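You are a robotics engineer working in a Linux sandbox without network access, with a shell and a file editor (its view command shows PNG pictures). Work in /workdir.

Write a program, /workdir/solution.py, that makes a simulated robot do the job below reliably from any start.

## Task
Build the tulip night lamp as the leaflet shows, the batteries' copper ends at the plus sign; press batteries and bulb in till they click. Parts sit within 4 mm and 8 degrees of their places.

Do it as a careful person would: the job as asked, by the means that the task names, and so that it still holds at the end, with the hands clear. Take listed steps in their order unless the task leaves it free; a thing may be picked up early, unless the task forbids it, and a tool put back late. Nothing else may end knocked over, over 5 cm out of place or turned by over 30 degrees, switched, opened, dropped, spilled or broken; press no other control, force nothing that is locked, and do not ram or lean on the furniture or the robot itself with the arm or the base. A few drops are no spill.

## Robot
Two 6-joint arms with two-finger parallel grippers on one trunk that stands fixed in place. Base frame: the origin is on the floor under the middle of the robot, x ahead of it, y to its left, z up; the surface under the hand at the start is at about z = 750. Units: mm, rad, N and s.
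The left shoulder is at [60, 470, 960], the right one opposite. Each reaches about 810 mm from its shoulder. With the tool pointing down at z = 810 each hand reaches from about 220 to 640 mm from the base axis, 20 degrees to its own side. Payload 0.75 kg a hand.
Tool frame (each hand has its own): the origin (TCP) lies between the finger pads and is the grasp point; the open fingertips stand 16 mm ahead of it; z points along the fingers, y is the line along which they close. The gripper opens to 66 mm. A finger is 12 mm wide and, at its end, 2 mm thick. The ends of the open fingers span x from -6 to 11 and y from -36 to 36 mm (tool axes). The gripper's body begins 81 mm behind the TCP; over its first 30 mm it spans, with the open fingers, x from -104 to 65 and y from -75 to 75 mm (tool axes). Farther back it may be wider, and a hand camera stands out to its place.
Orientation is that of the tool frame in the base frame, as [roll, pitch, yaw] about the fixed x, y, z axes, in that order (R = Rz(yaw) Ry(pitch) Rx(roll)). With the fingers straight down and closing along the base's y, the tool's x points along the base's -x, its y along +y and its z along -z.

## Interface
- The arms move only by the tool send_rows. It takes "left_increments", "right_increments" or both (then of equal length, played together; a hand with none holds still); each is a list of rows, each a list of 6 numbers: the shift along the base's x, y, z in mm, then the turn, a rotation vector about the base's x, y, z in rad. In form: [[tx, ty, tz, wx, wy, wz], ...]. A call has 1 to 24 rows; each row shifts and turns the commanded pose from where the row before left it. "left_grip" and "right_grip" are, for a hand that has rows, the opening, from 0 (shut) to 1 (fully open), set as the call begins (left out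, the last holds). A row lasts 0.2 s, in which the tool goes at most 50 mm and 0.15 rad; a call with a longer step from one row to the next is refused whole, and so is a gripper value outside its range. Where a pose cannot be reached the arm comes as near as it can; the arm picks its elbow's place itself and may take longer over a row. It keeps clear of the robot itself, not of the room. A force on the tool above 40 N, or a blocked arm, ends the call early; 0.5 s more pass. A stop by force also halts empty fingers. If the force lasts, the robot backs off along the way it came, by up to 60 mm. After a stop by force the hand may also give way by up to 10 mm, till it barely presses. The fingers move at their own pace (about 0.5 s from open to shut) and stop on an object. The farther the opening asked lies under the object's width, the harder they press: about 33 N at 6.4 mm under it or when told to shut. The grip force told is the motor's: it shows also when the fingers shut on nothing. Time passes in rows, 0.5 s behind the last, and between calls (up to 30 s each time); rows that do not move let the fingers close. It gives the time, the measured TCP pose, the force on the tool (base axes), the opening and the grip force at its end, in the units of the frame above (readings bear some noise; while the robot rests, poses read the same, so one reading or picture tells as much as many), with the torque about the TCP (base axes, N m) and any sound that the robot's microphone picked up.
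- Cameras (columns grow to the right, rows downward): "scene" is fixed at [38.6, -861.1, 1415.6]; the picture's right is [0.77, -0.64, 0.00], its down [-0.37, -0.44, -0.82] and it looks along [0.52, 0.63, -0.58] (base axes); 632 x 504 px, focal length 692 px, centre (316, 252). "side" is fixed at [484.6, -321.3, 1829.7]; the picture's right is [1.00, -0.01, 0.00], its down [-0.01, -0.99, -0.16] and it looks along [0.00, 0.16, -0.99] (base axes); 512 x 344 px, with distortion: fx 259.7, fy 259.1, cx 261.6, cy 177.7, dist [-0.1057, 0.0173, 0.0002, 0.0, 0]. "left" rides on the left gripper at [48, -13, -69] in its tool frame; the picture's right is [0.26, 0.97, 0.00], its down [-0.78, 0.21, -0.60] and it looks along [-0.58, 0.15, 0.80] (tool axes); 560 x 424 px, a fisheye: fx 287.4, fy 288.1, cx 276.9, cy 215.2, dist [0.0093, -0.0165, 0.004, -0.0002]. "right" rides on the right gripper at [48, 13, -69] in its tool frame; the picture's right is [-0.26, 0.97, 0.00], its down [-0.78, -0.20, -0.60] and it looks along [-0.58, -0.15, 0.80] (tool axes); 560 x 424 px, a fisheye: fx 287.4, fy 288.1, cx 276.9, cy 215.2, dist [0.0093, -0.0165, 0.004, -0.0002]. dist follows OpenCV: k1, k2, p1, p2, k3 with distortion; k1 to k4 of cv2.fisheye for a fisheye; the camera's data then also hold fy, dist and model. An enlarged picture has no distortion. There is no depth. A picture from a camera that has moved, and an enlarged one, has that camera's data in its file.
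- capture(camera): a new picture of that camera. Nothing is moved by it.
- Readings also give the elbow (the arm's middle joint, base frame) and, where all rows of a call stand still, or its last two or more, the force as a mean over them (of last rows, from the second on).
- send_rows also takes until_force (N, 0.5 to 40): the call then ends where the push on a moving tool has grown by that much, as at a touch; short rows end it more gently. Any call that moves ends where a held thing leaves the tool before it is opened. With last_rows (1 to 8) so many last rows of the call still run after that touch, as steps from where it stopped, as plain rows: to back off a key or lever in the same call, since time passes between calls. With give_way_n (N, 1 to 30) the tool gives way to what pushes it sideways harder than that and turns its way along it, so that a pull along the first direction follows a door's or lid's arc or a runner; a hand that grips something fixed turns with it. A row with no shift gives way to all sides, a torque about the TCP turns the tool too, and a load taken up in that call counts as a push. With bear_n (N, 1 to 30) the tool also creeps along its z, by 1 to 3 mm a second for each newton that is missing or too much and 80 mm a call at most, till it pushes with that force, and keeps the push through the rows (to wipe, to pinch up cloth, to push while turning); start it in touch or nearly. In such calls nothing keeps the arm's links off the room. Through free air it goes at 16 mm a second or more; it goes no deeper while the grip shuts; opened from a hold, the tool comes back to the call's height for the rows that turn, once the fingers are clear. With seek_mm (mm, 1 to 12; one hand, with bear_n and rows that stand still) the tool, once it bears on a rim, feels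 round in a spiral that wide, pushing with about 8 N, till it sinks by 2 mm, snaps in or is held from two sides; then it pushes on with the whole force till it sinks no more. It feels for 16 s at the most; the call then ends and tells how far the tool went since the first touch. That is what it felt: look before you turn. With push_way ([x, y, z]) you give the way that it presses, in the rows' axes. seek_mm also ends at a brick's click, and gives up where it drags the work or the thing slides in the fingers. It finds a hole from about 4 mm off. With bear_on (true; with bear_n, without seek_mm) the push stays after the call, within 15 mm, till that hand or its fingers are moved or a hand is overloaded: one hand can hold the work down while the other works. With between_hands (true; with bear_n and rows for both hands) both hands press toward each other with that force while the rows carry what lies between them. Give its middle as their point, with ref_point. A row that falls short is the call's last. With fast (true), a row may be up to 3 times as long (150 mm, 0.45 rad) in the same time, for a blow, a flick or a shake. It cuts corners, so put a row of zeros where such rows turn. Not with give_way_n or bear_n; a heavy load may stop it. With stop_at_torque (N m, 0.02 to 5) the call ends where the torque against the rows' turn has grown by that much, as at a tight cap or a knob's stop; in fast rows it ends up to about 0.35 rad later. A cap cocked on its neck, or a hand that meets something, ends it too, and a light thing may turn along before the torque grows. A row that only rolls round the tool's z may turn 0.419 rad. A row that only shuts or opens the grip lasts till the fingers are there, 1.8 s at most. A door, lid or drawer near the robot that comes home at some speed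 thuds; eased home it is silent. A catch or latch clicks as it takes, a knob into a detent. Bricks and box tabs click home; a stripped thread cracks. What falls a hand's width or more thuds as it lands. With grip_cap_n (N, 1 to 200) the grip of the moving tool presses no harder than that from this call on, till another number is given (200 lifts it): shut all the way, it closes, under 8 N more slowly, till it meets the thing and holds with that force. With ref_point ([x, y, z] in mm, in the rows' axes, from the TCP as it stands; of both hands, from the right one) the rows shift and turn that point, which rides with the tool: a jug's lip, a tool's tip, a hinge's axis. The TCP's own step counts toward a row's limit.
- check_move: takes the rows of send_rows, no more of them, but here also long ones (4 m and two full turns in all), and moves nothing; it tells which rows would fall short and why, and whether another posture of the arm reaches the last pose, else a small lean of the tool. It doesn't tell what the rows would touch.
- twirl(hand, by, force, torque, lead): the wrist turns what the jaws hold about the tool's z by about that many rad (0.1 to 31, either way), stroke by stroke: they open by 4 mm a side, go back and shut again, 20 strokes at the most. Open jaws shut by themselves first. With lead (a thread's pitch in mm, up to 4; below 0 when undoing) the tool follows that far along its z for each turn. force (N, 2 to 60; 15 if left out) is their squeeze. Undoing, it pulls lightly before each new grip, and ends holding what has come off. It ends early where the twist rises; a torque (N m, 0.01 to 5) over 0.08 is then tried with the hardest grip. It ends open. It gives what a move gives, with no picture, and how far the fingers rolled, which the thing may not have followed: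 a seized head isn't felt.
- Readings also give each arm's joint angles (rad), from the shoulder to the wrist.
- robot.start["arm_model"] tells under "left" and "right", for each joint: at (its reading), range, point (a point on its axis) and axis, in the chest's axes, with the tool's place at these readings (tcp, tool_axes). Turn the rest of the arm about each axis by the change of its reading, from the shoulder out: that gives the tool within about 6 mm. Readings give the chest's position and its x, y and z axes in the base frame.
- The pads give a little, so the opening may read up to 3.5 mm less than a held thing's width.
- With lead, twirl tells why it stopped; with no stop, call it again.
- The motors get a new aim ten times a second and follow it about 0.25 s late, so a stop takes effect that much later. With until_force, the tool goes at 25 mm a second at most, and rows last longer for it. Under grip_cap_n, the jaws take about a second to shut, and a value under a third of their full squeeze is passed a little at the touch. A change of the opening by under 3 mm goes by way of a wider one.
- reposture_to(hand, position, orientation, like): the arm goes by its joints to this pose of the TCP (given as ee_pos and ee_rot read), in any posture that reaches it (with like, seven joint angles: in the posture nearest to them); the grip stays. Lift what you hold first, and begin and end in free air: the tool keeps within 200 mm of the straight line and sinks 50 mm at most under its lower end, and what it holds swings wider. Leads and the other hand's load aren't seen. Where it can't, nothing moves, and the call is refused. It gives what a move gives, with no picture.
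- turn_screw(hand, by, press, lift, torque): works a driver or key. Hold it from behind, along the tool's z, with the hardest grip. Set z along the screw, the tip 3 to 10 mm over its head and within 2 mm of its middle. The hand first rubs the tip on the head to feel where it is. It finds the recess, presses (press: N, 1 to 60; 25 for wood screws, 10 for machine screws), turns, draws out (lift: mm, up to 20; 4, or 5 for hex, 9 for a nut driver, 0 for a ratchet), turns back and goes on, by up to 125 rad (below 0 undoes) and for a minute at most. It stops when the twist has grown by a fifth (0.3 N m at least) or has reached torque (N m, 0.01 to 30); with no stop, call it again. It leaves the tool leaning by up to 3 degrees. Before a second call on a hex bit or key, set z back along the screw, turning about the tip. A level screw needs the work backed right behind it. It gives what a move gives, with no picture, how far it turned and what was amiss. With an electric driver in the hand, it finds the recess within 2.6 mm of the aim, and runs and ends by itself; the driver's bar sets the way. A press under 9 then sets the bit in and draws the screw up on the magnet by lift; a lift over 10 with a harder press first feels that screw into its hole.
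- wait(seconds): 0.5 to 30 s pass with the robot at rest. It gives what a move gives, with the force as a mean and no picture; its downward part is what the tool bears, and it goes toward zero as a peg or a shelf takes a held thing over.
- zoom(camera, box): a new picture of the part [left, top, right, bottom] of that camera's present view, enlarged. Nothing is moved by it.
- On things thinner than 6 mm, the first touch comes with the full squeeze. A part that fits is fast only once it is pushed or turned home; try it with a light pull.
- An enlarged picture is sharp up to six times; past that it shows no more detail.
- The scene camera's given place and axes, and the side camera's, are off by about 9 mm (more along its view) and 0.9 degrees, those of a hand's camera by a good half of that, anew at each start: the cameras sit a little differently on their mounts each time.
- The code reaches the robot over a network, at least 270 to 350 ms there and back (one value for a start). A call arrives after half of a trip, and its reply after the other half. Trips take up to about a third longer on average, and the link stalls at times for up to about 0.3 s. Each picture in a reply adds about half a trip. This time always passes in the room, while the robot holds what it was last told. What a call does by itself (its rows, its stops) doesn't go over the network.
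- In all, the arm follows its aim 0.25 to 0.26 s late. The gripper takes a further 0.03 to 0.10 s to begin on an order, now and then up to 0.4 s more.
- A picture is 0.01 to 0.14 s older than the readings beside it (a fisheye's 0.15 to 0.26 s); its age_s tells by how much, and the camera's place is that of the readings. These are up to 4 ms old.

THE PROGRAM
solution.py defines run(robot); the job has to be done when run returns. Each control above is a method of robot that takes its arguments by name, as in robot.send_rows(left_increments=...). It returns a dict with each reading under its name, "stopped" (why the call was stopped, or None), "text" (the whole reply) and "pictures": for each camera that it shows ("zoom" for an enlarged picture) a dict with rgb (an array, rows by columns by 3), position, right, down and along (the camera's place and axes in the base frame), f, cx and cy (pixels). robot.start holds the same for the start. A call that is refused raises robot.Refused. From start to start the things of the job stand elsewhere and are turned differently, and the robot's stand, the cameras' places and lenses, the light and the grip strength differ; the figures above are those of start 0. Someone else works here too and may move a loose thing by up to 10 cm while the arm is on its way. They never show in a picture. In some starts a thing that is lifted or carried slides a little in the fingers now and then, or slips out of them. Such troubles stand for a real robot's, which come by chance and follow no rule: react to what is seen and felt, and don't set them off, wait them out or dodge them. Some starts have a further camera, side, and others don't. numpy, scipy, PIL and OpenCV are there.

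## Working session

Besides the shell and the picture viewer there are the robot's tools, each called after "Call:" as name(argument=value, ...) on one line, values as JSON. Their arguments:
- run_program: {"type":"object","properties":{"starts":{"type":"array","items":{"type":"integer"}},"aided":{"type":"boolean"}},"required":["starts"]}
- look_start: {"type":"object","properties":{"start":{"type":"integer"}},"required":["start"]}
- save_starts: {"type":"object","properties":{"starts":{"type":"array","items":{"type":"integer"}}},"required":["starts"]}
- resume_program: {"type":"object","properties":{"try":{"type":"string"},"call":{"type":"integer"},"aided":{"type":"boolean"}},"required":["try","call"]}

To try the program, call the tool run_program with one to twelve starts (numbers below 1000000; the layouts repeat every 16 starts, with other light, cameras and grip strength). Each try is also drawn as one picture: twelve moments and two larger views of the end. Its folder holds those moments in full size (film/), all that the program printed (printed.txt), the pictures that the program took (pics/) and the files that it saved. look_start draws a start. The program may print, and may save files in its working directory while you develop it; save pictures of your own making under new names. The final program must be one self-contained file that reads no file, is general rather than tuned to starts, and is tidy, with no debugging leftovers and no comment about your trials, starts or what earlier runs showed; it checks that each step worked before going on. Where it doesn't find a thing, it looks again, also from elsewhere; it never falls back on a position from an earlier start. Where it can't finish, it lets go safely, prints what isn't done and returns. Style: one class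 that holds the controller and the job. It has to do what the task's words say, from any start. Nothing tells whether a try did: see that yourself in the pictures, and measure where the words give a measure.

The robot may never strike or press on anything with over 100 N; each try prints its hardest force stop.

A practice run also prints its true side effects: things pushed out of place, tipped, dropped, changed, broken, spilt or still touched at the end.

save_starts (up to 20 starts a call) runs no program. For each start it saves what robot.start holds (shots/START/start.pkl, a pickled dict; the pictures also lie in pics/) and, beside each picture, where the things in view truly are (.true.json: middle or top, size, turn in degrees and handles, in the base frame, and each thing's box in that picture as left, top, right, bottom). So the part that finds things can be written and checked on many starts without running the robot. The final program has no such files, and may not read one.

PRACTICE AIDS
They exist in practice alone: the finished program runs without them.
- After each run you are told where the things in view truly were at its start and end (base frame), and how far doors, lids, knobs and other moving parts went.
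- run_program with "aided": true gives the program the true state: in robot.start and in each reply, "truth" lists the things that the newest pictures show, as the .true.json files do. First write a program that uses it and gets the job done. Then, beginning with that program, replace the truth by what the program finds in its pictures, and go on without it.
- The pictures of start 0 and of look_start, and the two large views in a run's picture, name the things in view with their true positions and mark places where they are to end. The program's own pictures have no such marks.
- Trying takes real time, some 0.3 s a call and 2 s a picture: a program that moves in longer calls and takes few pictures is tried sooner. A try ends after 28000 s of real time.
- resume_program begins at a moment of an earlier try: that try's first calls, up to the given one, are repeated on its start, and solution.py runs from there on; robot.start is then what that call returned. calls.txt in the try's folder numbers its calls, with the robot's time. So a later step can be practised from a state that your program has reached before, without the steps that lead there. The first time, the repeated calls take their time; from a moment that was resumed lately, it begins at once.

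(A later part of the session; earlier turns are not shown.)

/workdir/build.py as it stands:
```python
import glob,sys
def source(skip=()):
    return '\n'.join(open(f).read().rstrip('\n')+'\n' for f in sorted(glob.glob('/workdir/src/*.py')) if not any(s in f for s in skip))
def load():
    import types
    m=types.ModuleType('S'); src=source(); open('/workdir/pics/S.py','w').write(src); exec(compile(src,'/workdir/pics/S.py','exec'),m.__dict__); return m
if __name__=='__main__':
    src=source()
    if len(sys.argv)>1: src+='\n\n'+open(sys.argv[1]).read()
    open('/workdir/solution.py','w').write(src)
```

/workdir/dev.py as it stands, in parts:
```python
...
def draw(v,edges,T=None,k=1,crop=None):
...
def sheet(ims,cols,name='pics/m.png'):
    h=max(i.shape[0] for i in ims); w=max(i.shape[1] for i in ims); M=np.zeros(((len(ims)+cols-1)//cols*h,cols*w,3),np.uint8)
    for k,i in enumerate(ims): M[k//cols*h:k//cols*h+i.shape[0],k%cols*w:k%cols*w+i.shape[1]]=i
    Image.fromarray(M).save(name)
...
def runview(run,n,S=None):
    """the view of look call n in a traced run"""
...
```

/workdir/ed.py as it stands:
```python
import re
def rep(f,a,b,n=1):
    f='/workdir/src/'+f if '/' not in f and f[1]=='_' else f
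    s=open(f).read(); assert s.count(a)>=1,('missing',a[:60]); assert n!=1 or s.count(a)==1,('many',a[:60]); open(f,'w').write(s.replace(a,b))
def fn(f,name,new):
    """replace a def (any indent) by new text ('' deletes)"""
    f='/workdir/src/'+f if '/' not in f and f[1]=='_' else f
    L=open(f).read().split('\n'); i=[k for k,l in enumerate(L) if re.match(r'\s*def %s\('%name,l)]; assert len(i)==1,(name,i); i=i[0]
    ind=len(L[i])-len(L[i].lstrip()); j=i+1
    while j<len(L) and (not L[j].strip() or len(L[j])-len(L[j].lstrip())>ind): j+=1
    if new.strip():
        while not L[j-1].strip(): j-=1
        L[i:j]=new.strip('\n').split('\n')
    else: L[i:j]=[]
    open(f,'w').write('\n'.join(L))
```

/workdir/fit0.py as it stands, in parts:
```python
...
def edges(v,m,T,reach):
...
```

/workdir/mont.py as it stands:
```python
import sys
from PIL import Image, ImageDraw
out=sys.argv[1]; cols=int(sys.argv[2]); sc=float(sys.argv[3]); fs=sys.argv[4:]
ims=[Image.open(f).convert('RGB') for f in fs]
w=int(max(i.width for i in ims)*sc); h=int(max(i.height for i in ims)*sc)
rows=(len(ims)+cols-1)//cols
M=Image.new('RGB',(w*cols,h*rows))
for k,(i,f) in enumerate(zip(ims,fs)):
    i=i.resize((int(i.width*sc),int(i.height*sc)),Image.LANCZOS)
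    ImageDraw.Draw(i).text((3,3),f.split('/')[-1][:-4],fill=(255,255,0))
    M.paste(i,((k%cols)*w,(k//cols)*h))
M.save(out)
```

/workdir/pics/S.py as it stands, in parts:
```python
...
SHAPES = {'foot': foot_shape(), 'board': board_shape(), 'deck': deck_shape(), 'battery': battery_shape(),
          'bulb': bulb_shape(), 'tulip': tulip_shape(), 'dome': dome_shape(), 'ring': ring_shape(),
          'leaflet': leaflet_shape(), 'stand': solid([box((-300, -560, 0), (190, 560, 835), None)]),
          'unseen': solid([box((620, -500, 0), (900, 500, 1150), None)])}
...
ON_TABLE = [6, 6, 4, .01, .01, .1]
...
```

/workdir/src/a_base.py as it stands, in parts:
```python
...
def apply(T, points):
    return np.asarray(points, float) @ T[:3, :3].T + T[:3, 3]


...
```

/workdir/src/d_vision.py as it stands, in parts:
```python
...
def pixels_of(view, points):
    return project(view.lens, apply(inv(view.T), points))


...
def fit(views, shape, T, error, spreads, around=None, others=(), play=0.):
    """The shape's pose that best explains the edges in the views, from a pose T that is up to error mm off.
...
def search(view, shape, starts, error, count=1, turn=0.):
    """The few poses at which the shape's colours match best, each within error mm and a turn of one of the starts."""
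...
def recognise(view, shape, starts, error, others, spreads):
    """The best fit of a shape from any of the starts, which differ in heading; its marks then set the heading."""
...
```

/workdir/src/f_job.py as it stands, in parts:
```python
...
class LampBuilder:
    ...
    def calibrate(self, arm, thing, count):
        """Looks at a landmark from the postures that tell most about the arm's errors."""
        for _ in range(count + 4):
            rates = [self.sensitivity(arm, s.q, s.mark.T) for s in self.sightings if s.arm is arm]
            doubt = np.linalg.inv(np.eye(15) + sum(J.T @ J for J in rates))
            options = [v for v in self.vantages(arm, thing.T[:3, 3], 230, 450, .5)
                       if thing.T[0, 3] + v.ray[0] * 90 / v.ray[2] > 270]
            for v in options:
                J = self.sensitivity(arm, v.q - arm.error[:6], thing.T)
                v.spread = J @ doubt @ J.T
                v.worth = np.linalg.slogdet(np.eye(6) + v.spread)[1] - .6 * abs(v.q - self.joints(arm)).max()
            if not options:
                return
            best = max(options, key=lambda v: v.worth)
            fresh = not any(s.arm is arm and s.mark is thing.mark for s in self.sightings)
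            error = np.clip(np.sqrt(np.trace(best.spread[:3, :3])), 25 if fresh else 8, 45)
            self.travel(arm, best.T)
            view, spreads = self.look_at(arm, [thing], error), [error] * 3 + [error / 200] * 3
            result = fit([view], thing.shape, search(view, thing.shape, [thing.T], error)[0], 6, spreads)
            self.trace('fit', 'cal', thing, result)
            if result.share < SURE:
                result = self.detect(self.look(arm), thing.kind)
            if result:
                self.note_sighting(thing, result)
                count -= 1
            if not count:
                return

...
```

View /workdir/pics/m.png

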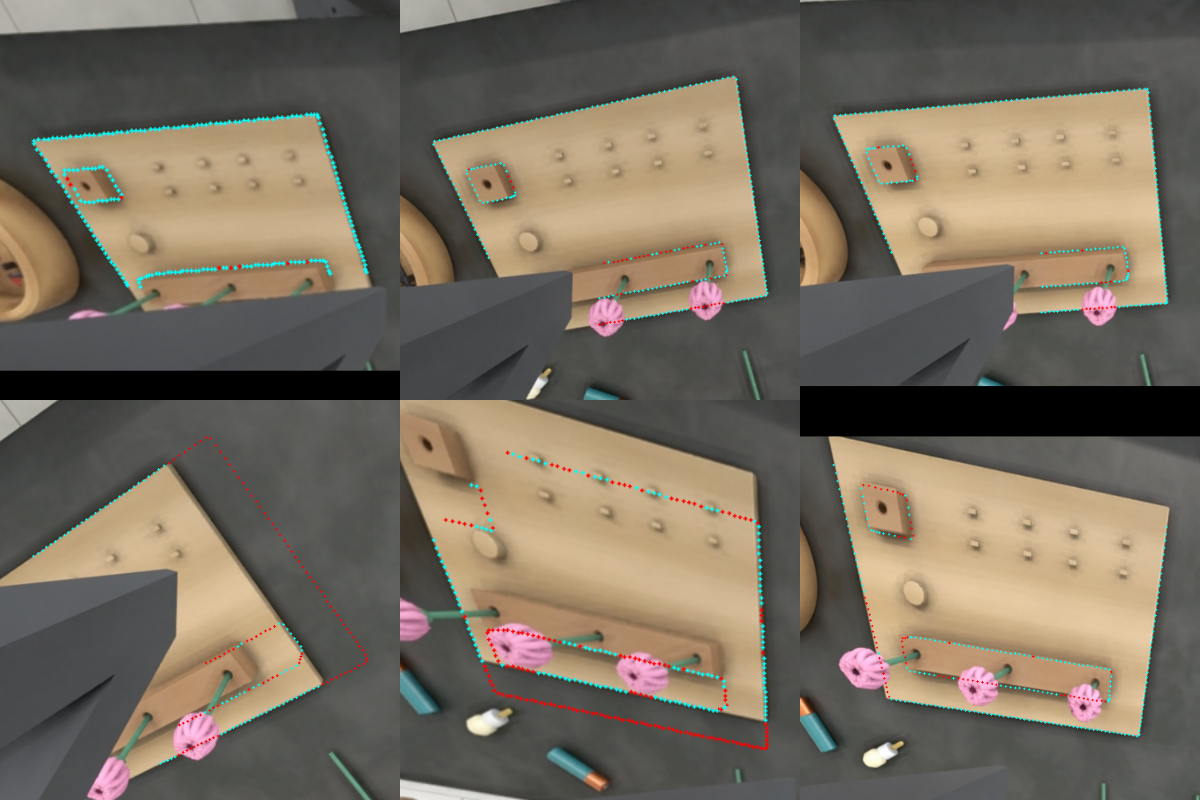

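```bash
cd /workdir && python3 - <<'E'
from ed import *
rep('f_job.py',"result = fit([view], thing.shape, search(view, thing.shape, [thing.T], error)[0], 6, spreads)","result = recognise(view, thing.shape, [thing.T], error, [], spreads)")
E
python3 build.py trace.py && python3 -c "import solution"
```

```text
(no output)
```

Call:
run_program(starts=[11], aided=true)

```text
start 11: the program ran to its end; ended at 753 s after 366 calls; force stops 0; side effects: none; picture: runs/013_start11/film.png
truly, at the start (base frame, mm): wooden lamp foot middle [332.0, -251.0, 771.0], turned -3.0 degrees; green moss deck middle [321.0, -408.0, 770.0], turned 105.0 degrees; pink chenille tulip middle [377.0, 48.0, 810.0], turned -88.0 degrees; pink chenille tulip middle [379.0, -27.0, 810.0], turned -88.0 degrees; pink chenille tulip middle [382.0, -102.0, 810.0], turned -88.0 degrees; clear dome middle [425.0, -650.0, 842.0], turned -88.0 degrees; pink bow ring middle [452.0, -308.0, 757.0], turned -95.0 degrees; teal battery middle [513.0, -89.0, 757.0], turned 59.0 degrees; teal battery middle [464.0, -219.0, 757.0], turned -159.0 degrees; plug-in bulb middle [480.0, -156.0, 757.0], turned 36.0 degrees; tulip board middle [337.0, -28.0, 764.0], turned -88.0 degrees; green floral tape roll middle [510.0, 245.0, 756.0], turned -90.0 degrees; night lamp leaflet middle [686.0, -160.0, 926.0], turned -87.0 degrees; dome board middle [374.0, -544.0, 754.0], turned -98.0 degrees; pink pipe cleaner flower middle [608.0, 80.0, 769.0], turned -84.0 degrees; spare glue stick middle [475.0, 370.0, 753.0], turned -86.0 degrees
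truly, at the end (base frame, mm): wooden lamp foot middle [335.0, 25.0, 812.0], turned 0.0 degrees; green moss deck middle [321.0, -408.0, 770.0], turned 105.0 degrees; pink chenille tulip middle [395.0, 49.0, 813.0], turned -101.0 degrees; pink chenille tulip middle [389.0, -32.0, 810.0], turned -97.0 degrees; pink chenille tulip middle [379.0, -107.0, 810.0], turned -77.0 degrees; clear dome middle [425.0, -650.0, 842.0], turned -88.0 degrees; pink bow ring middle [452.0, -308.0, 757.0], turned -95.0 degrees; teal battery middle [338.0, 4.0, 807.0], turned 0.0 degrees; teal battery middle [464.0, -219.0, 757.0], turned -159.0 degrees; plug-in bulb middle [480.0, -156.0, 757.0], turned 36.0 degrees; dome board middle [374.0, -544.0, 754.0], turned -98.0 degrees; spare glue stick middle [475.0, 370.0, 753.0], turned -86.0 degrees; pliers middle [548.0, 348.0, 758.0], turned -80.0 degrees; green floral tape roll middle [510.0, 245.0, 756.0], turned -90.0 degrees
oved [-11.4  18.   13.8  -0.2   0.8   0.2] vs [   6.9  432.2 -283.7]
[340 688s] fit detect foot 0.11 moved [-8.2  5.1 13.3 -0.5  1.1 36. ] vs [  10.1  344.6 -284.2]
[341 695s]     mv l [ 52.1 -27.3  10.   -7.  -17.9 -17.6] -> [ 350.    37.4 1065.7] F [ 5.3 -9.5  3. ] gap 5.0
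[343 695s] fit detect foot 0.07 moved [  3.7  26.   -4.6  -0.5   0.4 116.7] vs [  59.1  348.7 -302.1]
[344 695s] fit detect foot 0.04 moved [ -8.6 -27.   -3.1  -0.9  -5.7 128.5] vs [ 263.4  204.  -300.6]
[345 702s]     mv l [-26.1 -17.6  -6.5   8.   16.3  -2.8] -> [ 322.6   24.9 1077.8] F [-3.3  5.1 -1.7] gap 5.0
[347 702s] fit detect foot 0.07 moved [ -5.7  10.7  11.1  -3.1  -3.2 119.9] vs [  10.9  422.7 -286.4]
[348 702s] fit detect foot 0.09 moved [-6.3 26.3 -5.9  2.1 -4.1 93. ] vs [  11.2  362.2 -303.4]
[349 709s]     mv l [ -7.1   0.1  10.2  -5.4 -17.5  19.2] -> [ 317.9   22.1 1069.1] F [  5.  -11.    3.9] gap 5.0
[351 709s] fit detect foot 0.07 moved [-13.8   0.5  -5.1  -3.1   0.   -0. ] vs [  41.7  423.5 -302.6]
[352 709s] fit detect foot 0.11 moved [-12.4 -27.3   6.3   3.8   0.5  94.7] vs [ 261.6  206.3 -291.3]
[353 717s]     mv l [-23.4 192.    2.1   2.2  17.6 -13.8] -> [ 291.8  211.2 1086.4] F [ 4.2 -5.2  3.5] gap 5.0
[355 717s] fit detect foot 0.11 moved [-10.3 -22.5  15.7   1.    1.1 150.1] vs [   8.   416.2 -281.8]
[356 721s]     mv l [ 48.7  38.7 -11.5  -2.4 -17.4   0.8] -> [ 339.8  249.7 1071.8] F [ 4.4 -4.9  2.1] gap 5.0
[358 721s] fit detect foot 0.10 moved [  1.8   1.1  23.6   2.8  -2.2 114.4] vs [  50.1  440.9 -273.9]
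[359 721s] fit detect foot 0.35 moved [ 7.9  8.8 -6.9  4.5 -0.5  0. ] vs [  40.8  342.9 -304.5]
Stopped: the foot was lost. Not in the lamp: tulip, deck, dome, battery, bulb, ring.
[360 733s]     mv r [  21.6  439.4 -284.2   -0.9    1.1    0.1] -> [ 265.1 -106.1 1172.4] F [1.5 1.7 1.4] gap 12.9
[361 738s]     mv r [  21.6  439.4 -284.2   -0.9    1.1    0.1] -> [327.7   7.1 819.9] F [ 3.1  1.4 17. ] gap 12.8
[362 739s]     mv r [-0.9  0.9 -4.7  0.   0.   0. ] -> [328.6   7.5 819.2] F [ 2.7 -1.  18.9] gap 12.8
[363 742s]     mv r [0. 0. 0. 0. 0. 0.] -> [327.1   9.2 820.2] F [-0.7  1.5  2.2] gap 65.2
[364 744s]     mv r [ 1.5  5.9 60.6  2.1 -0.7  0.2] -> [318.5   2.8 829.9] F [ 0.  -0.8 -3.3] gap 66.0
[365 750s]     mv r [ -31.  -440.7  235.1   -2.2    3.9   -0.2] -> [ 289.2 -421.  1094.4] F [5.  1.7 3.2] gap 66.0
[366 753s]     mv l [-52.3 179.8   0.1   2.8  17.7  17.9] -> [ 289.7  424.8 1080.2] F [ 5.2 -1.   2.6] gap 5.0
[366 753s] end cpu 237.970416611
```

```bash
cd /workdir; cut -c1-170 runs/013_start11/printed.txt | sed -n 12,135p
```

```text
[15 52s] fit cal foot 0.81 moved [ 0.4 -0.5  0.2 -0.3  0.1  0.1] vs [-7.9  0.3  0.7]
[15 52s] sighting 1.88
[19 62s] fit detect board 0.81 moved [  4.5   2.6  -2.2   3.3  -1.8 -83.3] vs [38.6 -0.5 -2.2]
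[19 62s] sighting 1.25
[21 73s] fit cal board 0.48 moved [ -1.5   9.3 -29.3  -0.2   2.5  -0.1] vs [ 11.   -1.2 -29.3]
[23 73s] fit detect board 0.81 moved [ -8.5 -21.6  -2.4  -1.3  -1.3 -84. ] vs [-21.1 -11.6  -2.5]
[23 73s] sighting 4.89
[25 86s] fit cal board 0.74 moved [ 6.6  2.4 -2.2  0.5  0.7 -0. ] vs [-7.8 -4.3 -2.2]
[25 86s] sighting 6.43
[27 92s] fit cal board 0.71 moved [ 3.9  0.  -0.5 -0.1  0.2  0. ] vs [-7.7 -6.9 -0.5]
[27 92s] sighting 8.99
[29 100s] fit cal board 0.82 moved [ 1.2 -1.2  2.4 -0.5 -0.1 -0.1] vs [-9.1 -5.4  2.4]
[29 100s] sighting 5.12
[31 107s] fit cal foot 0.88 moved [-4.4 -4.6 -0.4 -0.3 -0.2 -0.6] vs [-12.9  -4.1   0.1]
[31 107s] sighting 1.9
[33 113s] fit cal foot 0.90 moved [-0.4 -0.1 -0.6 -0.1 -0.2  0.1] vs [-8.6 -1.5 -0.1]
[33 113s] sighting 1.86
[36 120s] fit detect dome 0.33 moved [ 3.3 -7.7  9.3 -0.8 -0.3 -0. ] vs [-79.7 415.7   5.3]
[37 120s] fit detect dome 0.10 moved [-1.3 -2.   7.7  0.4 -0.4 -0. ] vs [-86.9 719.6   3.7]
[38 120s] fit detect dome 0.25 moved [ -5.  -14.7  -2.6   1.3   0.3  -2.2] vs [-52.2 400.6  -6.6]
[39 120s] fit detect battery 0.82 moved [ 1.5 14.7  2.2  1.6 -1.2 59.8] vs [-8.8 -2.2  5.2]
[40 120s] fit detect battery 0.86 moved [ -16.8   -5.    -1.     0.9    0.3 -158.5] vs [-7.2 -3.6  2. ]
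[41 120s] fit detect bulb 0.87 moved [ 11.7  31.3  -2.4  -1.8  -0.7 -54.8] vs [-7.7 -3.9  1.2]
[44 134s] fit detect dome 0.33 moved [ -0.4 -11.5  -3.6   2.4   0.1  -1.1] vs [-52.7 416.1  -7.7]
[45 134s] fit detect dome 0.14 moved [16.1 -0.   3.2  0.5 -1.5 -0. ] vs [-81.2 720.4  -0.8]
[46 134s] fit detect dome 0.37 moved [-2.9 -0.4 -4.6 -0.4 -1.1  0. ] vs [-97.  496.3  -8.7]
[49 141s] fit detect dome 0.21 moved [ 0.7 -6.1 -4.1  3.5  2.  -0.6] vs [ 43.7 615.9  -8.3]
[50 141s] fit detect dome 0.13 moved [-0.6 -7.5 -2.7  0.6  0.9 -0.1] vs [-81.8 783.7  -6.8]
[51 141s] fit detect dome 0.17 moved [-6.4 -3.9  9.   0.1  1.2 -0. ] vs [-169.7  785.5    5. ]
[54 148s] fit detect dome 0.18 moved [ 8.6 -6.6 -0.2  0.1 -0.4  0. ] vs [-79.5 791.2  -4.2]
[55 148s] fit detect dome 0.26 moved [-6.9  5.6 12.7 -2.  -1.1  0.3] vs [ 29.1 649.    8.6]
[56 148s] fit detect dome 0.33 moved [-0.2 -1.  17.6  0.7  1.3  0. ] vs [-100.8  730.8   13.5]
[60 158s] fit detect deck 0.85 moved [  3.8  -1.2   4.    0.2   0.5 104.7] vs [-9.6 -1.   0. ]
[61 158s] fit detect dome 0.44 moved [ 3.6 -3.3  1.8  1.1 -0.3 -0. ] vs [ -26.8 -187.8   -2.2]
[62 158s] fit detect dome 0.42 moved [ 4.2 -2.9  4.3 -0.2 -0.5  0. ] vs [-234.   -52.9    0.3]
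[63 158s] fit detect dome 0.20 moved [ 1.3 13.6 -0.7 -0.2 -0.4 -2.6] vs [ 35.7 371.1  -4.7]
[64 158s] fit detect ring 0.84 moved [ 12.1  -3.2  -7.1  -1.1   0.2 -95.3] vs [-9.9  0.5 -1.8]
[67 170s] fit detect dome 0.97 moved [ 2.7 -1.9  5.3 -0.2  0.3  1.8] vs [-9.3 -1.3  1.3]
[67 170s] right [-0.2  0.3 -0.3  0.1  2.7 -1.3  2.4 -0.6  2.8 -0.3 -0.1 -0.2 -0.5 -1.1 -0.3]
[67 170s] left [ 0.3 -0.3 -0.3 -2.2  2.3  4.8  4.1 -3.4  4.  -0.3 -0.2 -0.   0.5  1.1  0.3]
[67 170s] things [('stand', array([0., 0., 0.])), ('foot', array([ 323.8, -252.6,  750. ])), ('board', array([329.9, -31.2, 750. ])), ('leaflet', array([ 560., -180.,  75
[67 170s] cpu 64.23300779
[69 177s] fit find foot 0.79 moved [0.8 0.9 0.1 0.1 0.2 0.1] vs [-7.3 -0.7  0.6]
[71 183s] fit find battery 0.88 moved [ 0.7  0.4 -5.7 -4.5 -4.5 -1.4] vs [-8.2 -1.8 -0.5]
[71 183s] plan battery [505.2 -90.2 756.5] right cost 1.3 final lean 105 gap 26
[72 187s]     mv r [  1.6  11.9 -17.2   5.   -4.5   8.2] -> [509.7 -92.6 799.7] F [2.4 1.7 1.8] gap 25.6
[73 187s] fit track battery 0.89 moved [ 0.1  0.3  0.4 -0.3 -0.3  0.2] vs [-8.  -1.5 -0.1]
[74 190s]     mv r [-1.6 -0.7 -5.8 -1.6 -0.8  0.3] -> [508.6 -93.3 794.3] F [2.4 0.5 2.8] gap 25.6
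[75 192s]     mv r [-3.   2.4 -8.   0.   0.   0. ] -> [505.2 -91.6 785. ] F [2.3 2.  1.9] gap 25.6
[76 194s]     mv r [ 1.8  0.6  9.1  0.6  0.5 -0.2] -> [507.9 -91.4 793. ] F [2.2 2.5 2. ] gap 25.6
[77 196s]     mv r [-2.4  0.6 -7.7  0.   0.   0. ] -> [504.8 -90.1 786.9] F [2.1 1.  1.6] gap 25.6
[78 197s]     mv r [ 0.2 -0.4 -3.8  0.   0.   0. ] -> [504.5 -90.2 783.3] F [2.1 2.2 1.8] gap 25.6
[79 198s]     mv r [ 0.5 -0.4 -7.1  0.   0.   0. ] -> [504.5 -90.3 776.9] F [0.5 0.4 1.1] gap 25.6
[80 200s]     mv r [ 0.5 -0.2 -7.8  0.   0.   0. ] -> [503.9 -90.6 767.9] F [-0.1 -0.7  2.3] gap 25.6
[81 202s]     mv r [0. 0. 0. 0. 0. 0.] -> [503.8 -90.9 767.5] F [-4.1 -4.   4.2] gap 12.8
[82 204s]     mv r [ 6.9  4.2 68.   1.1 -1.9 -0.1] -> [504.6 -92.5 805.1] F [-2.1 -1.5 -3.6] gap 12.8
[82 204s] picked True
[83 210s]     mv r [-183.6 -186.4  -13.    -1.    -0.6  -61.8] -> [ 337.6 -275.4  849.7] F [-0.1 -0.2  2.3] gap 12.8
[84 211s]     mv r [-183.6 -186.4  -13.    -1.    -0.6  -61.8] -> [ 334.1 -274.4  829.6] F [1.7 1.5 2.2] gap 12.8
[85 211s] fit track foot 0.85 moved [ 0.3  0.1 -0.2 -0.2  0.2 -0.3] vs [-7.  -0.5  0.4]
[85 211s] fit held battery 0.75 moved [ 0.4  0.6  0.2 -0.1 -0.5  0.8] vs [-7.3 -0.8 -0.1]
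[86 216s]     mv r [ -9.6   0.2 -20.7   4.9   4.1   0.1] -> [ 323.6 -272.9  809.6] F [0.5 0.8 2.7] gap 12.8
[87 217s]     mv r [-1.1 -0.1 -9.6  0.   0.   0. ] -> [ 322.8 -272.8  799.1] F [1.4 2.4 3. ] gap 12.8
[88 217s] fit track foot 0.74 moved [ 0.  -0.1 -0.2 -0.1 -0.2  0.1] vs [-7.  -0.5  0.2]
[88 217s] fit held battery 0.82 moved [ 0.2 -0.4 -0.1 -0.  -0.6 -0.9] vs [-7.2 -0.6 -0.7]
[89 220s]     mv r [-0.6  0.1 -4.5  0.   0.   0. ] -> [ 322.7 -273.2  795.5] F [1.7 1.1 2.7] gap 12.8
[90 221s]     mv r [-0.7  0.7 -1.7  0.   0.   0. ] -> [ 321.6 -272.8  793.6] F [1.2 0.7 2.5] gap 12.8
[91 223s]     mv r [ 0.4  0.3 -5.3  0.   0.   0. ] -> [ 322.3 -272.1  788.7] F [1.9 0.8 2.2] gap 12.8
[92 224s]     mv r [-0.4 -0.5 -5.4  0.   0.   0. ] -> [ 322.6 -272.4  784.5] F [-0.6 -0.8  7.3] gap 12.8
[93 225s]     mv r [-0.7 -0.1 -3.3  0.   0.   0. ] -> [ 322.5 -272.4  783. ] F [-1.2 -0.4 11.8] gap 12.8
[93 225s] sunk 3.23
[94 227s]   ! right None ['heard: snap'] F [2.8 0.4 8.3]
[94 227s]     mv r [-2.9 -2.6 -3.4 -0.5  0.6 -0.1] -> [ 322.3 -272.7  779.8] F [2.8 0.4 8.3] gap 12.8
[95 228s]     mv r [-2.9 -2.6 -3.4 -0.5  0.6 -0.1] -> [ 322.  -272.7  779.5] F [ 6.9  2.1 10.2] gap 12.8
[96 230s]     mv r [-3.  -2.6 -3.3 -0.5  0.6 -0.1] -> [ 321.3 -273.1  778.5] F [ 9.1  3.1 12.1] gap 12.8
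[97 232s]     mv r [-3.  -2.6 -3.2 -0.5  0.6 -0.1] -> [ 321.3 -273.   777.9] F [10.6  4.7 16. ] gap 12.6
[98 233s]     mv r [-3.  -2.7 -3.2 -0.5  0.6 -0.1] -> [ 320.6 -273.   777.3] F [11.6  7.1 15. ] gap 12.6
[99 235s]     mv r [12.9 12.5 10.7  2.6 -2.3  0.7] -> [ 320.7 -273.2  777.4] F [ 0.7 -3.9 10.6] gap 12.6
[100 235s] fit track foot 0.49 moved [-0.3 -0.2  0.1  0.1  0.3 -0.3] vs [-6.2 -0.7  0.3]
[100 235s] fit held battery 0.55 moved [ 2.3 -0.5  0.1 -0.2 -1.9 -0.1] vs [-5.  -1.5 -2.4]
[100 235s] seated 2.79 2.54 False
[101 240s]     mv r [0. 0. 0. 0. 0. 0.] -> [ 320.  -271.4  777.6] F [-0.5 -2.   9.2] gap 25.7
[102 242s]     mv r [ 5.5  5.3 49.   1.1 -1.1 -0.2] -> [ 317.  -272.4  809.7] F [-1.2 -0.6 -4.2] gap 25.8
[102 242s] placed False
[104 248s] fit find battery 0.73 moved [-1.3 -2.2 -1.3  0.1 -1.6  0.6] vs [-7.  -1.8 -3.6]
[104 248s] plan battery [ 322.7 -273.9  765.5] right cost 4.0 final lean 90 gap 26
[105 253s]     mv r [ -4.  -28.1 -28.3  17.9  -7.2 -34.3] -> [ 329.9 -274.4  804.3] F [1.3 0.1 2.9] gap 25.8
[106 253s] fit track battery 0.66 moved [-0.5  1.1  3.4  0.2  2.2  0.2] vs [-7.4 -0.8 -0.2]
[107 256s]     mv r [-3.5  0.9 -0.4  2.2  3.7  0.2] -> [ 326.1 -272.4  803.3] F [ 1.6 -0.5  2.7] gap 25.8
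[108 257s]     mv r [-1.4 -0.8 -9.1  0.   0.   0. ] -> [ 324.6 -273.2  795. ] F [1.3 0.4 2.8] gap 25.8
[109 259s]     mv r [-0.   0.1 -7.6  0.   0.   0. ] -> [ 324.5 -273.1  787.8] F [1.6 1.  1.9] gap 25.8
[110 261s]     mv r [ 0.1  0.  -7.9  0.   0.   0. ] -> [ 324.  -271.9  779.1] F [1.8 0.9 2.6] gap 25.8
[111 263s]     mv r [0. 0. 0. 0. 0. 0.] -> [ 323.7 -272.4  778.3] F [0.3 0.2 6. ] gap 13.0
[112 265s]     mv r [ 6.   4.7 55.5  1.  -1.3  0. ] -> [ 320.6 -274.5  817.7] F [-0.9 -1.4 -7.2] gap 12.8
[112 265s] picked True
[113 267s]     mv r [  2.9  -4.6 -20.7  -0.1   1.6   0.3] -> [ 332.2 -273.1  813.5] F [ 2.3  0.1 -1. ] gap 12.8
[114 267s] fit track foot 0.19 moved [ 3.   1.1  1.2 -0.  -0.1 -1.5] vs [-10.1   0.7 -26.6]
[114 267s] fit held battery 0.70 moved [ 1.8 -0.  -2.2 -0.3 -3.4 -0.5] vs [-5.6 -0.8 -2. ]
[115 272s]     mv r [-4.  -1.7 -3.6 -0.4  3.8 -0.1] -> [ 328.1 -275.   809.4] F [ 0.7  0.8 -2.1] gap 12.8
[116 272s] fit track foot 0.25 moved [ 2.7 -1.9  1.5  0.5 -0.  -2.5] vs [ -6.3  -0.6 -22.3]
[116 272s] fit held battery 0.69 moved [ 0.9 -0.3 -1.1 -0.   0.  -0.4] vs [-5.6 -1.  -4.1]
[117 278s]     mv r [ 6.1  3.2 41.9  0.8 -1.5  0.3] -> [ 325.5 -276.9  836.1] F [-0.6 -0.4 -7.7] gap 12.8
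[118 282s]     mv r [ -38.5 -160.2  237.7   -0.5   -4.7    3.2] -> [ 296.3 -426.8 1079.5] F [ 1.1 -1.4 -7.7] gap 12.8
[119 288s]     mv l [  16.7 -582.5 -209.7  -26.2  -26.6  -71.4] -> [ 307.4 -140.4  862.2] F [-4.2  8.3  1. ] gap 66.3
[120 289s]     mv l [  16.7 -582.5 -209.7  -26.2  -26.6  -71.4] -> [ 307.5 -140.7  862.5] F [-3.4  7.3  0.5] gap 66.3
[121 289s] fit find foot 0.06 moved [11.2  7.8 18.7 -0.6 -0.3 -1.2] vs [  33.1  160.6 -277.1]
[123 289s] fit detect foot 0.26 moved [-38.1  -1.3  -2.2   4.8   2.1 125.8] vs [  48.     4.6 -298.8]
[124 289s] fit detect foot 0.20 moved [ -9.8 -32.  -20.9   3.    5.3  -2.7] vs [  39.2  265.3 -317.5]
[125 297s]     mv l [-5.1 -7.1 56.6 -1.8  8.   9.8] -> [ 302.9 -147.9  892.3] F [-0.2  0.7 -4.3] gap 66.3
[126 297s] fit find foot 0.00 moved [ -7.7   2.6 -14.2   0.1  -0.1  -0.9] vs [  14.3  155.1 -311. ]
[128 297s] fit detect foot 0.14 moved [-13.3 -28.9  -3.7   3.9  -1.6 107.9] vs [  79.5  -37.4 -301.3]
[129 297s] fit detect foot 0.09 moved [ 24.7 -29.2   8.1   1.8  -4.   22.8] vs [  70.3  270.  -289.5]
[130 297s] fit detect foot 0.05 moved [ -2.4 -16.8 -22.1  -1.   -1.5  80.4] vs [-136.   -24.2 -319.6]
[131 310s]     mv l [  8.7 222.8 178.1  33.4  19.2  45.2] -> [ 310.7   66.1 1087. ] F [-1.3  1.2 -3.7] gap 3.2
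[133 310s] fit detect foot 0.11 moved [-9.1  8.8 13.3  3.1 -0.5 -0. ] vs [   8.7  425.5 -284.2]
[134 310s] fit detect foot 0.12 moved [-9.3  3.3  1.7  0.8  2.8 31.8] vs [   9.8  338.7 -295.9]
[135 317s]     mv l [ 27.    2.2 -15.5  -5.4 -16.2   1.3] -> [ 338.1   70.6 1073. ] F [ 5.1 -8.1  4.2] gap 3.2
[137 317s] fit detect foot 0.10 moved [-23.5  17.9  11.5   0.9  -3.7  -0.4] vs [  38.1  345.5 -287. ]
[138 317s] fit detect foot 0.07 moved [ -9.  -29.2  -1.9   2.5  -0.8 122. ] vs [ 264.5  200.7 -300.4]
[139 325s]     mv l [-29.1 190.6  -1.3   3.1  17.5   3.3] -> [ 307.5  258.4 1085.9] F [ 4.3 -3.9  1.7] gap 3.2
[141 325s] fit detect foot 0.22 moved [-10.5 -28.2 -15.6  -2.6   6.6  85.4] vs [   8.5  418.5 -314.3]
[142 329s]     mv l [ 33.5   0.2 -10.6  -0.7 -17.4   0.4] -> [ 340.1  259.1 1071.1] F [ 3.9 -3.6  2.2] gap 3.2
[144 329s] fit detect foot 0.15 moved [ 21.8 -20.1   5.3  -1.5  -3.2  92.4] vs [  91.2  431.5 -293.2]
[145 334s]     mv l [-35.8 -20.9  -0.8   3.7  18.   -8. ] -> [ 301.1  241.3 1079.1] F [-4.3  4.  -3.8] gap 3.2
```

```bash
cd /workdir && python3 mont.py pics/m.png 5 1 runs/013_start11/f0{21,23,27,67,73,85,88}_*.jpg runs/013_start11/f100*.jpg runs/013_start11/f10[46]*.jpg runs/013_start11/f061*.jpg runs/013_start11/f064*.jpg
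```

```text
(no output)
```

View /workdir/pics/m.png

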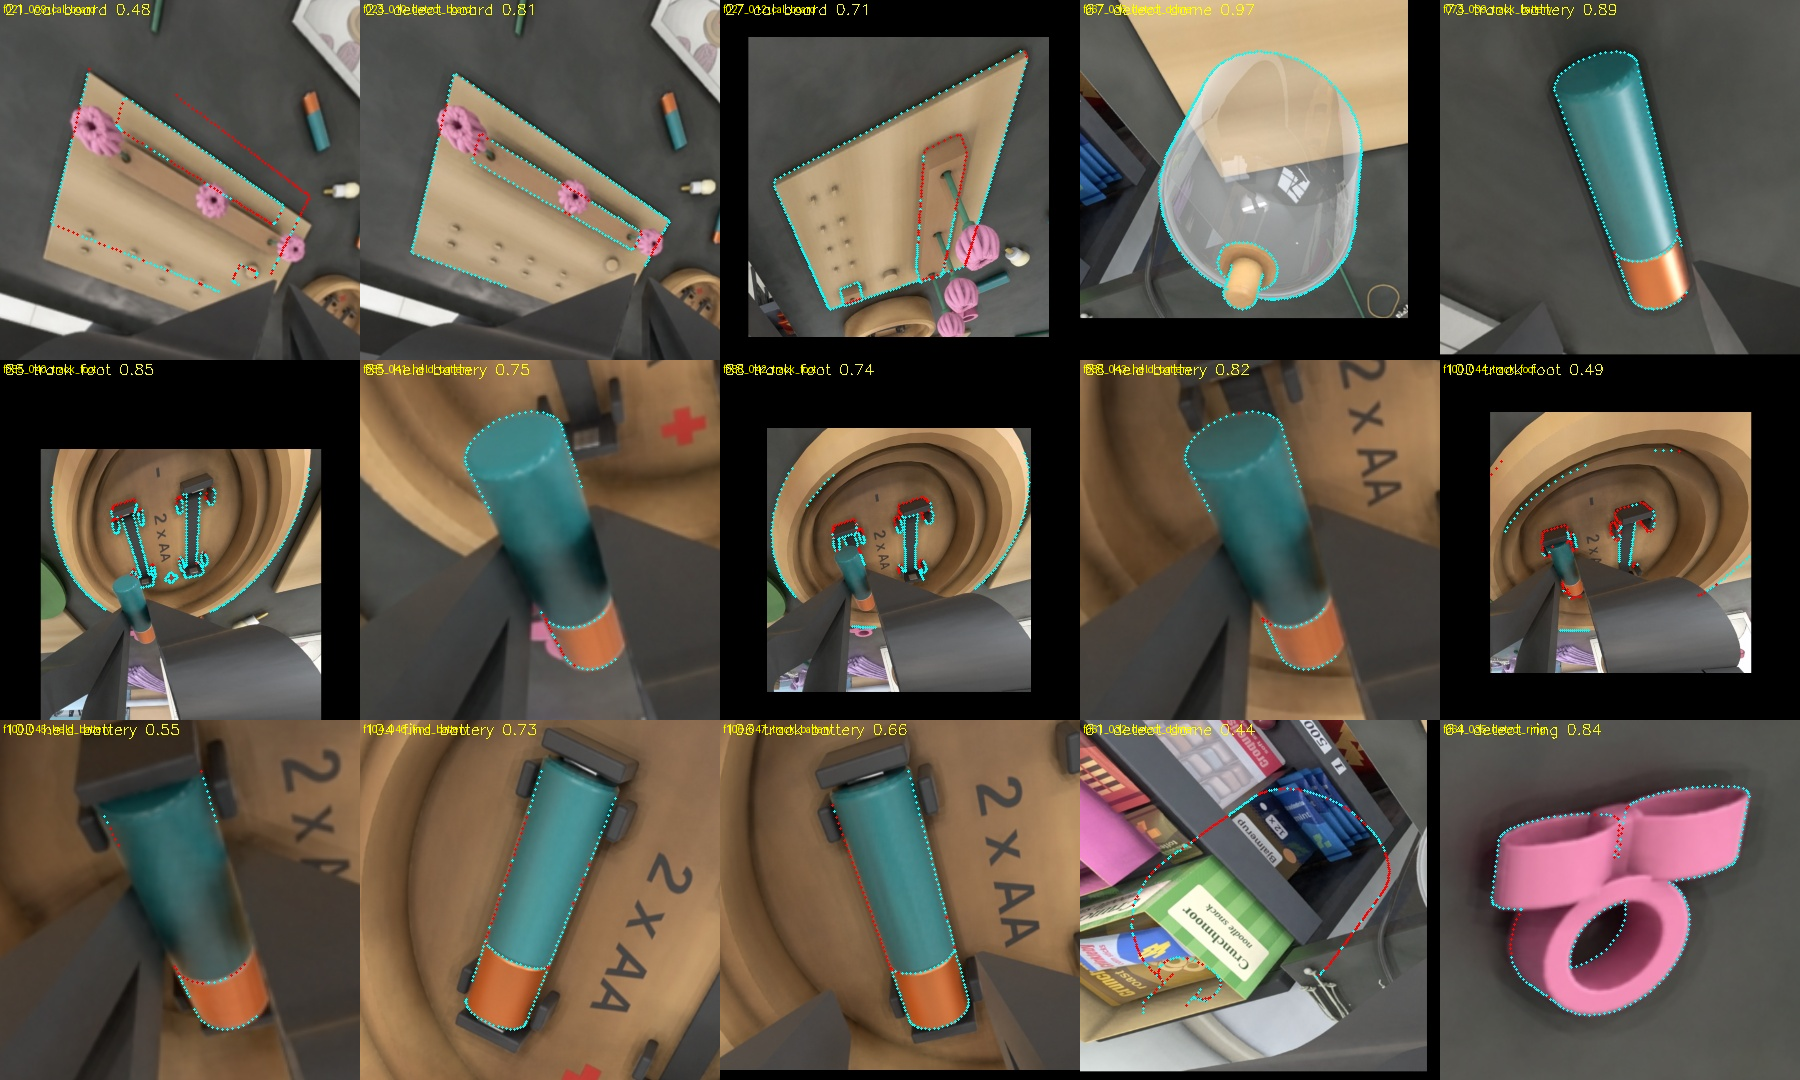

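```bash
cd /workdir && cat > b5.py <<'E'
from dev import *
R='013_start11'; ims=[]; cases=[]
for n in (69,85,88,104,106):
    v=runview(R,n); T=[T for k,T in v.rec['things'] if k=='foot'][0]
    r=fit([v],SHAPES['foot'],T,2,ON_TABLE); print(n,r.share)
    if n in(85,88,104):
        im=draw(v,r.edges[0],r.T,3); uv=pixels_of(v,apply(r.T,[(-27,21,18),(-27,-21,18),(27,21,18)]))*3
        for p in uv[:2] if n!=104 else pixels_of(v,apply(r.T,[(-27,-21,18),(27,-21,18)]))*3:
            ims.append(cv2.resize(cv2.getRectSubPix(im,(300,300) if n!=104 else (600,600),tuple(map(float,p))),(500,500)))
sheet(ims,3)
E
OMP_NUM_THREADS=1 python3 b5.py
```

```text
69 0.7944785276073619
85 0.8080357142857143
88 0.6551724137931034
104 0.672514619883041
106 0.37745098039215685
```

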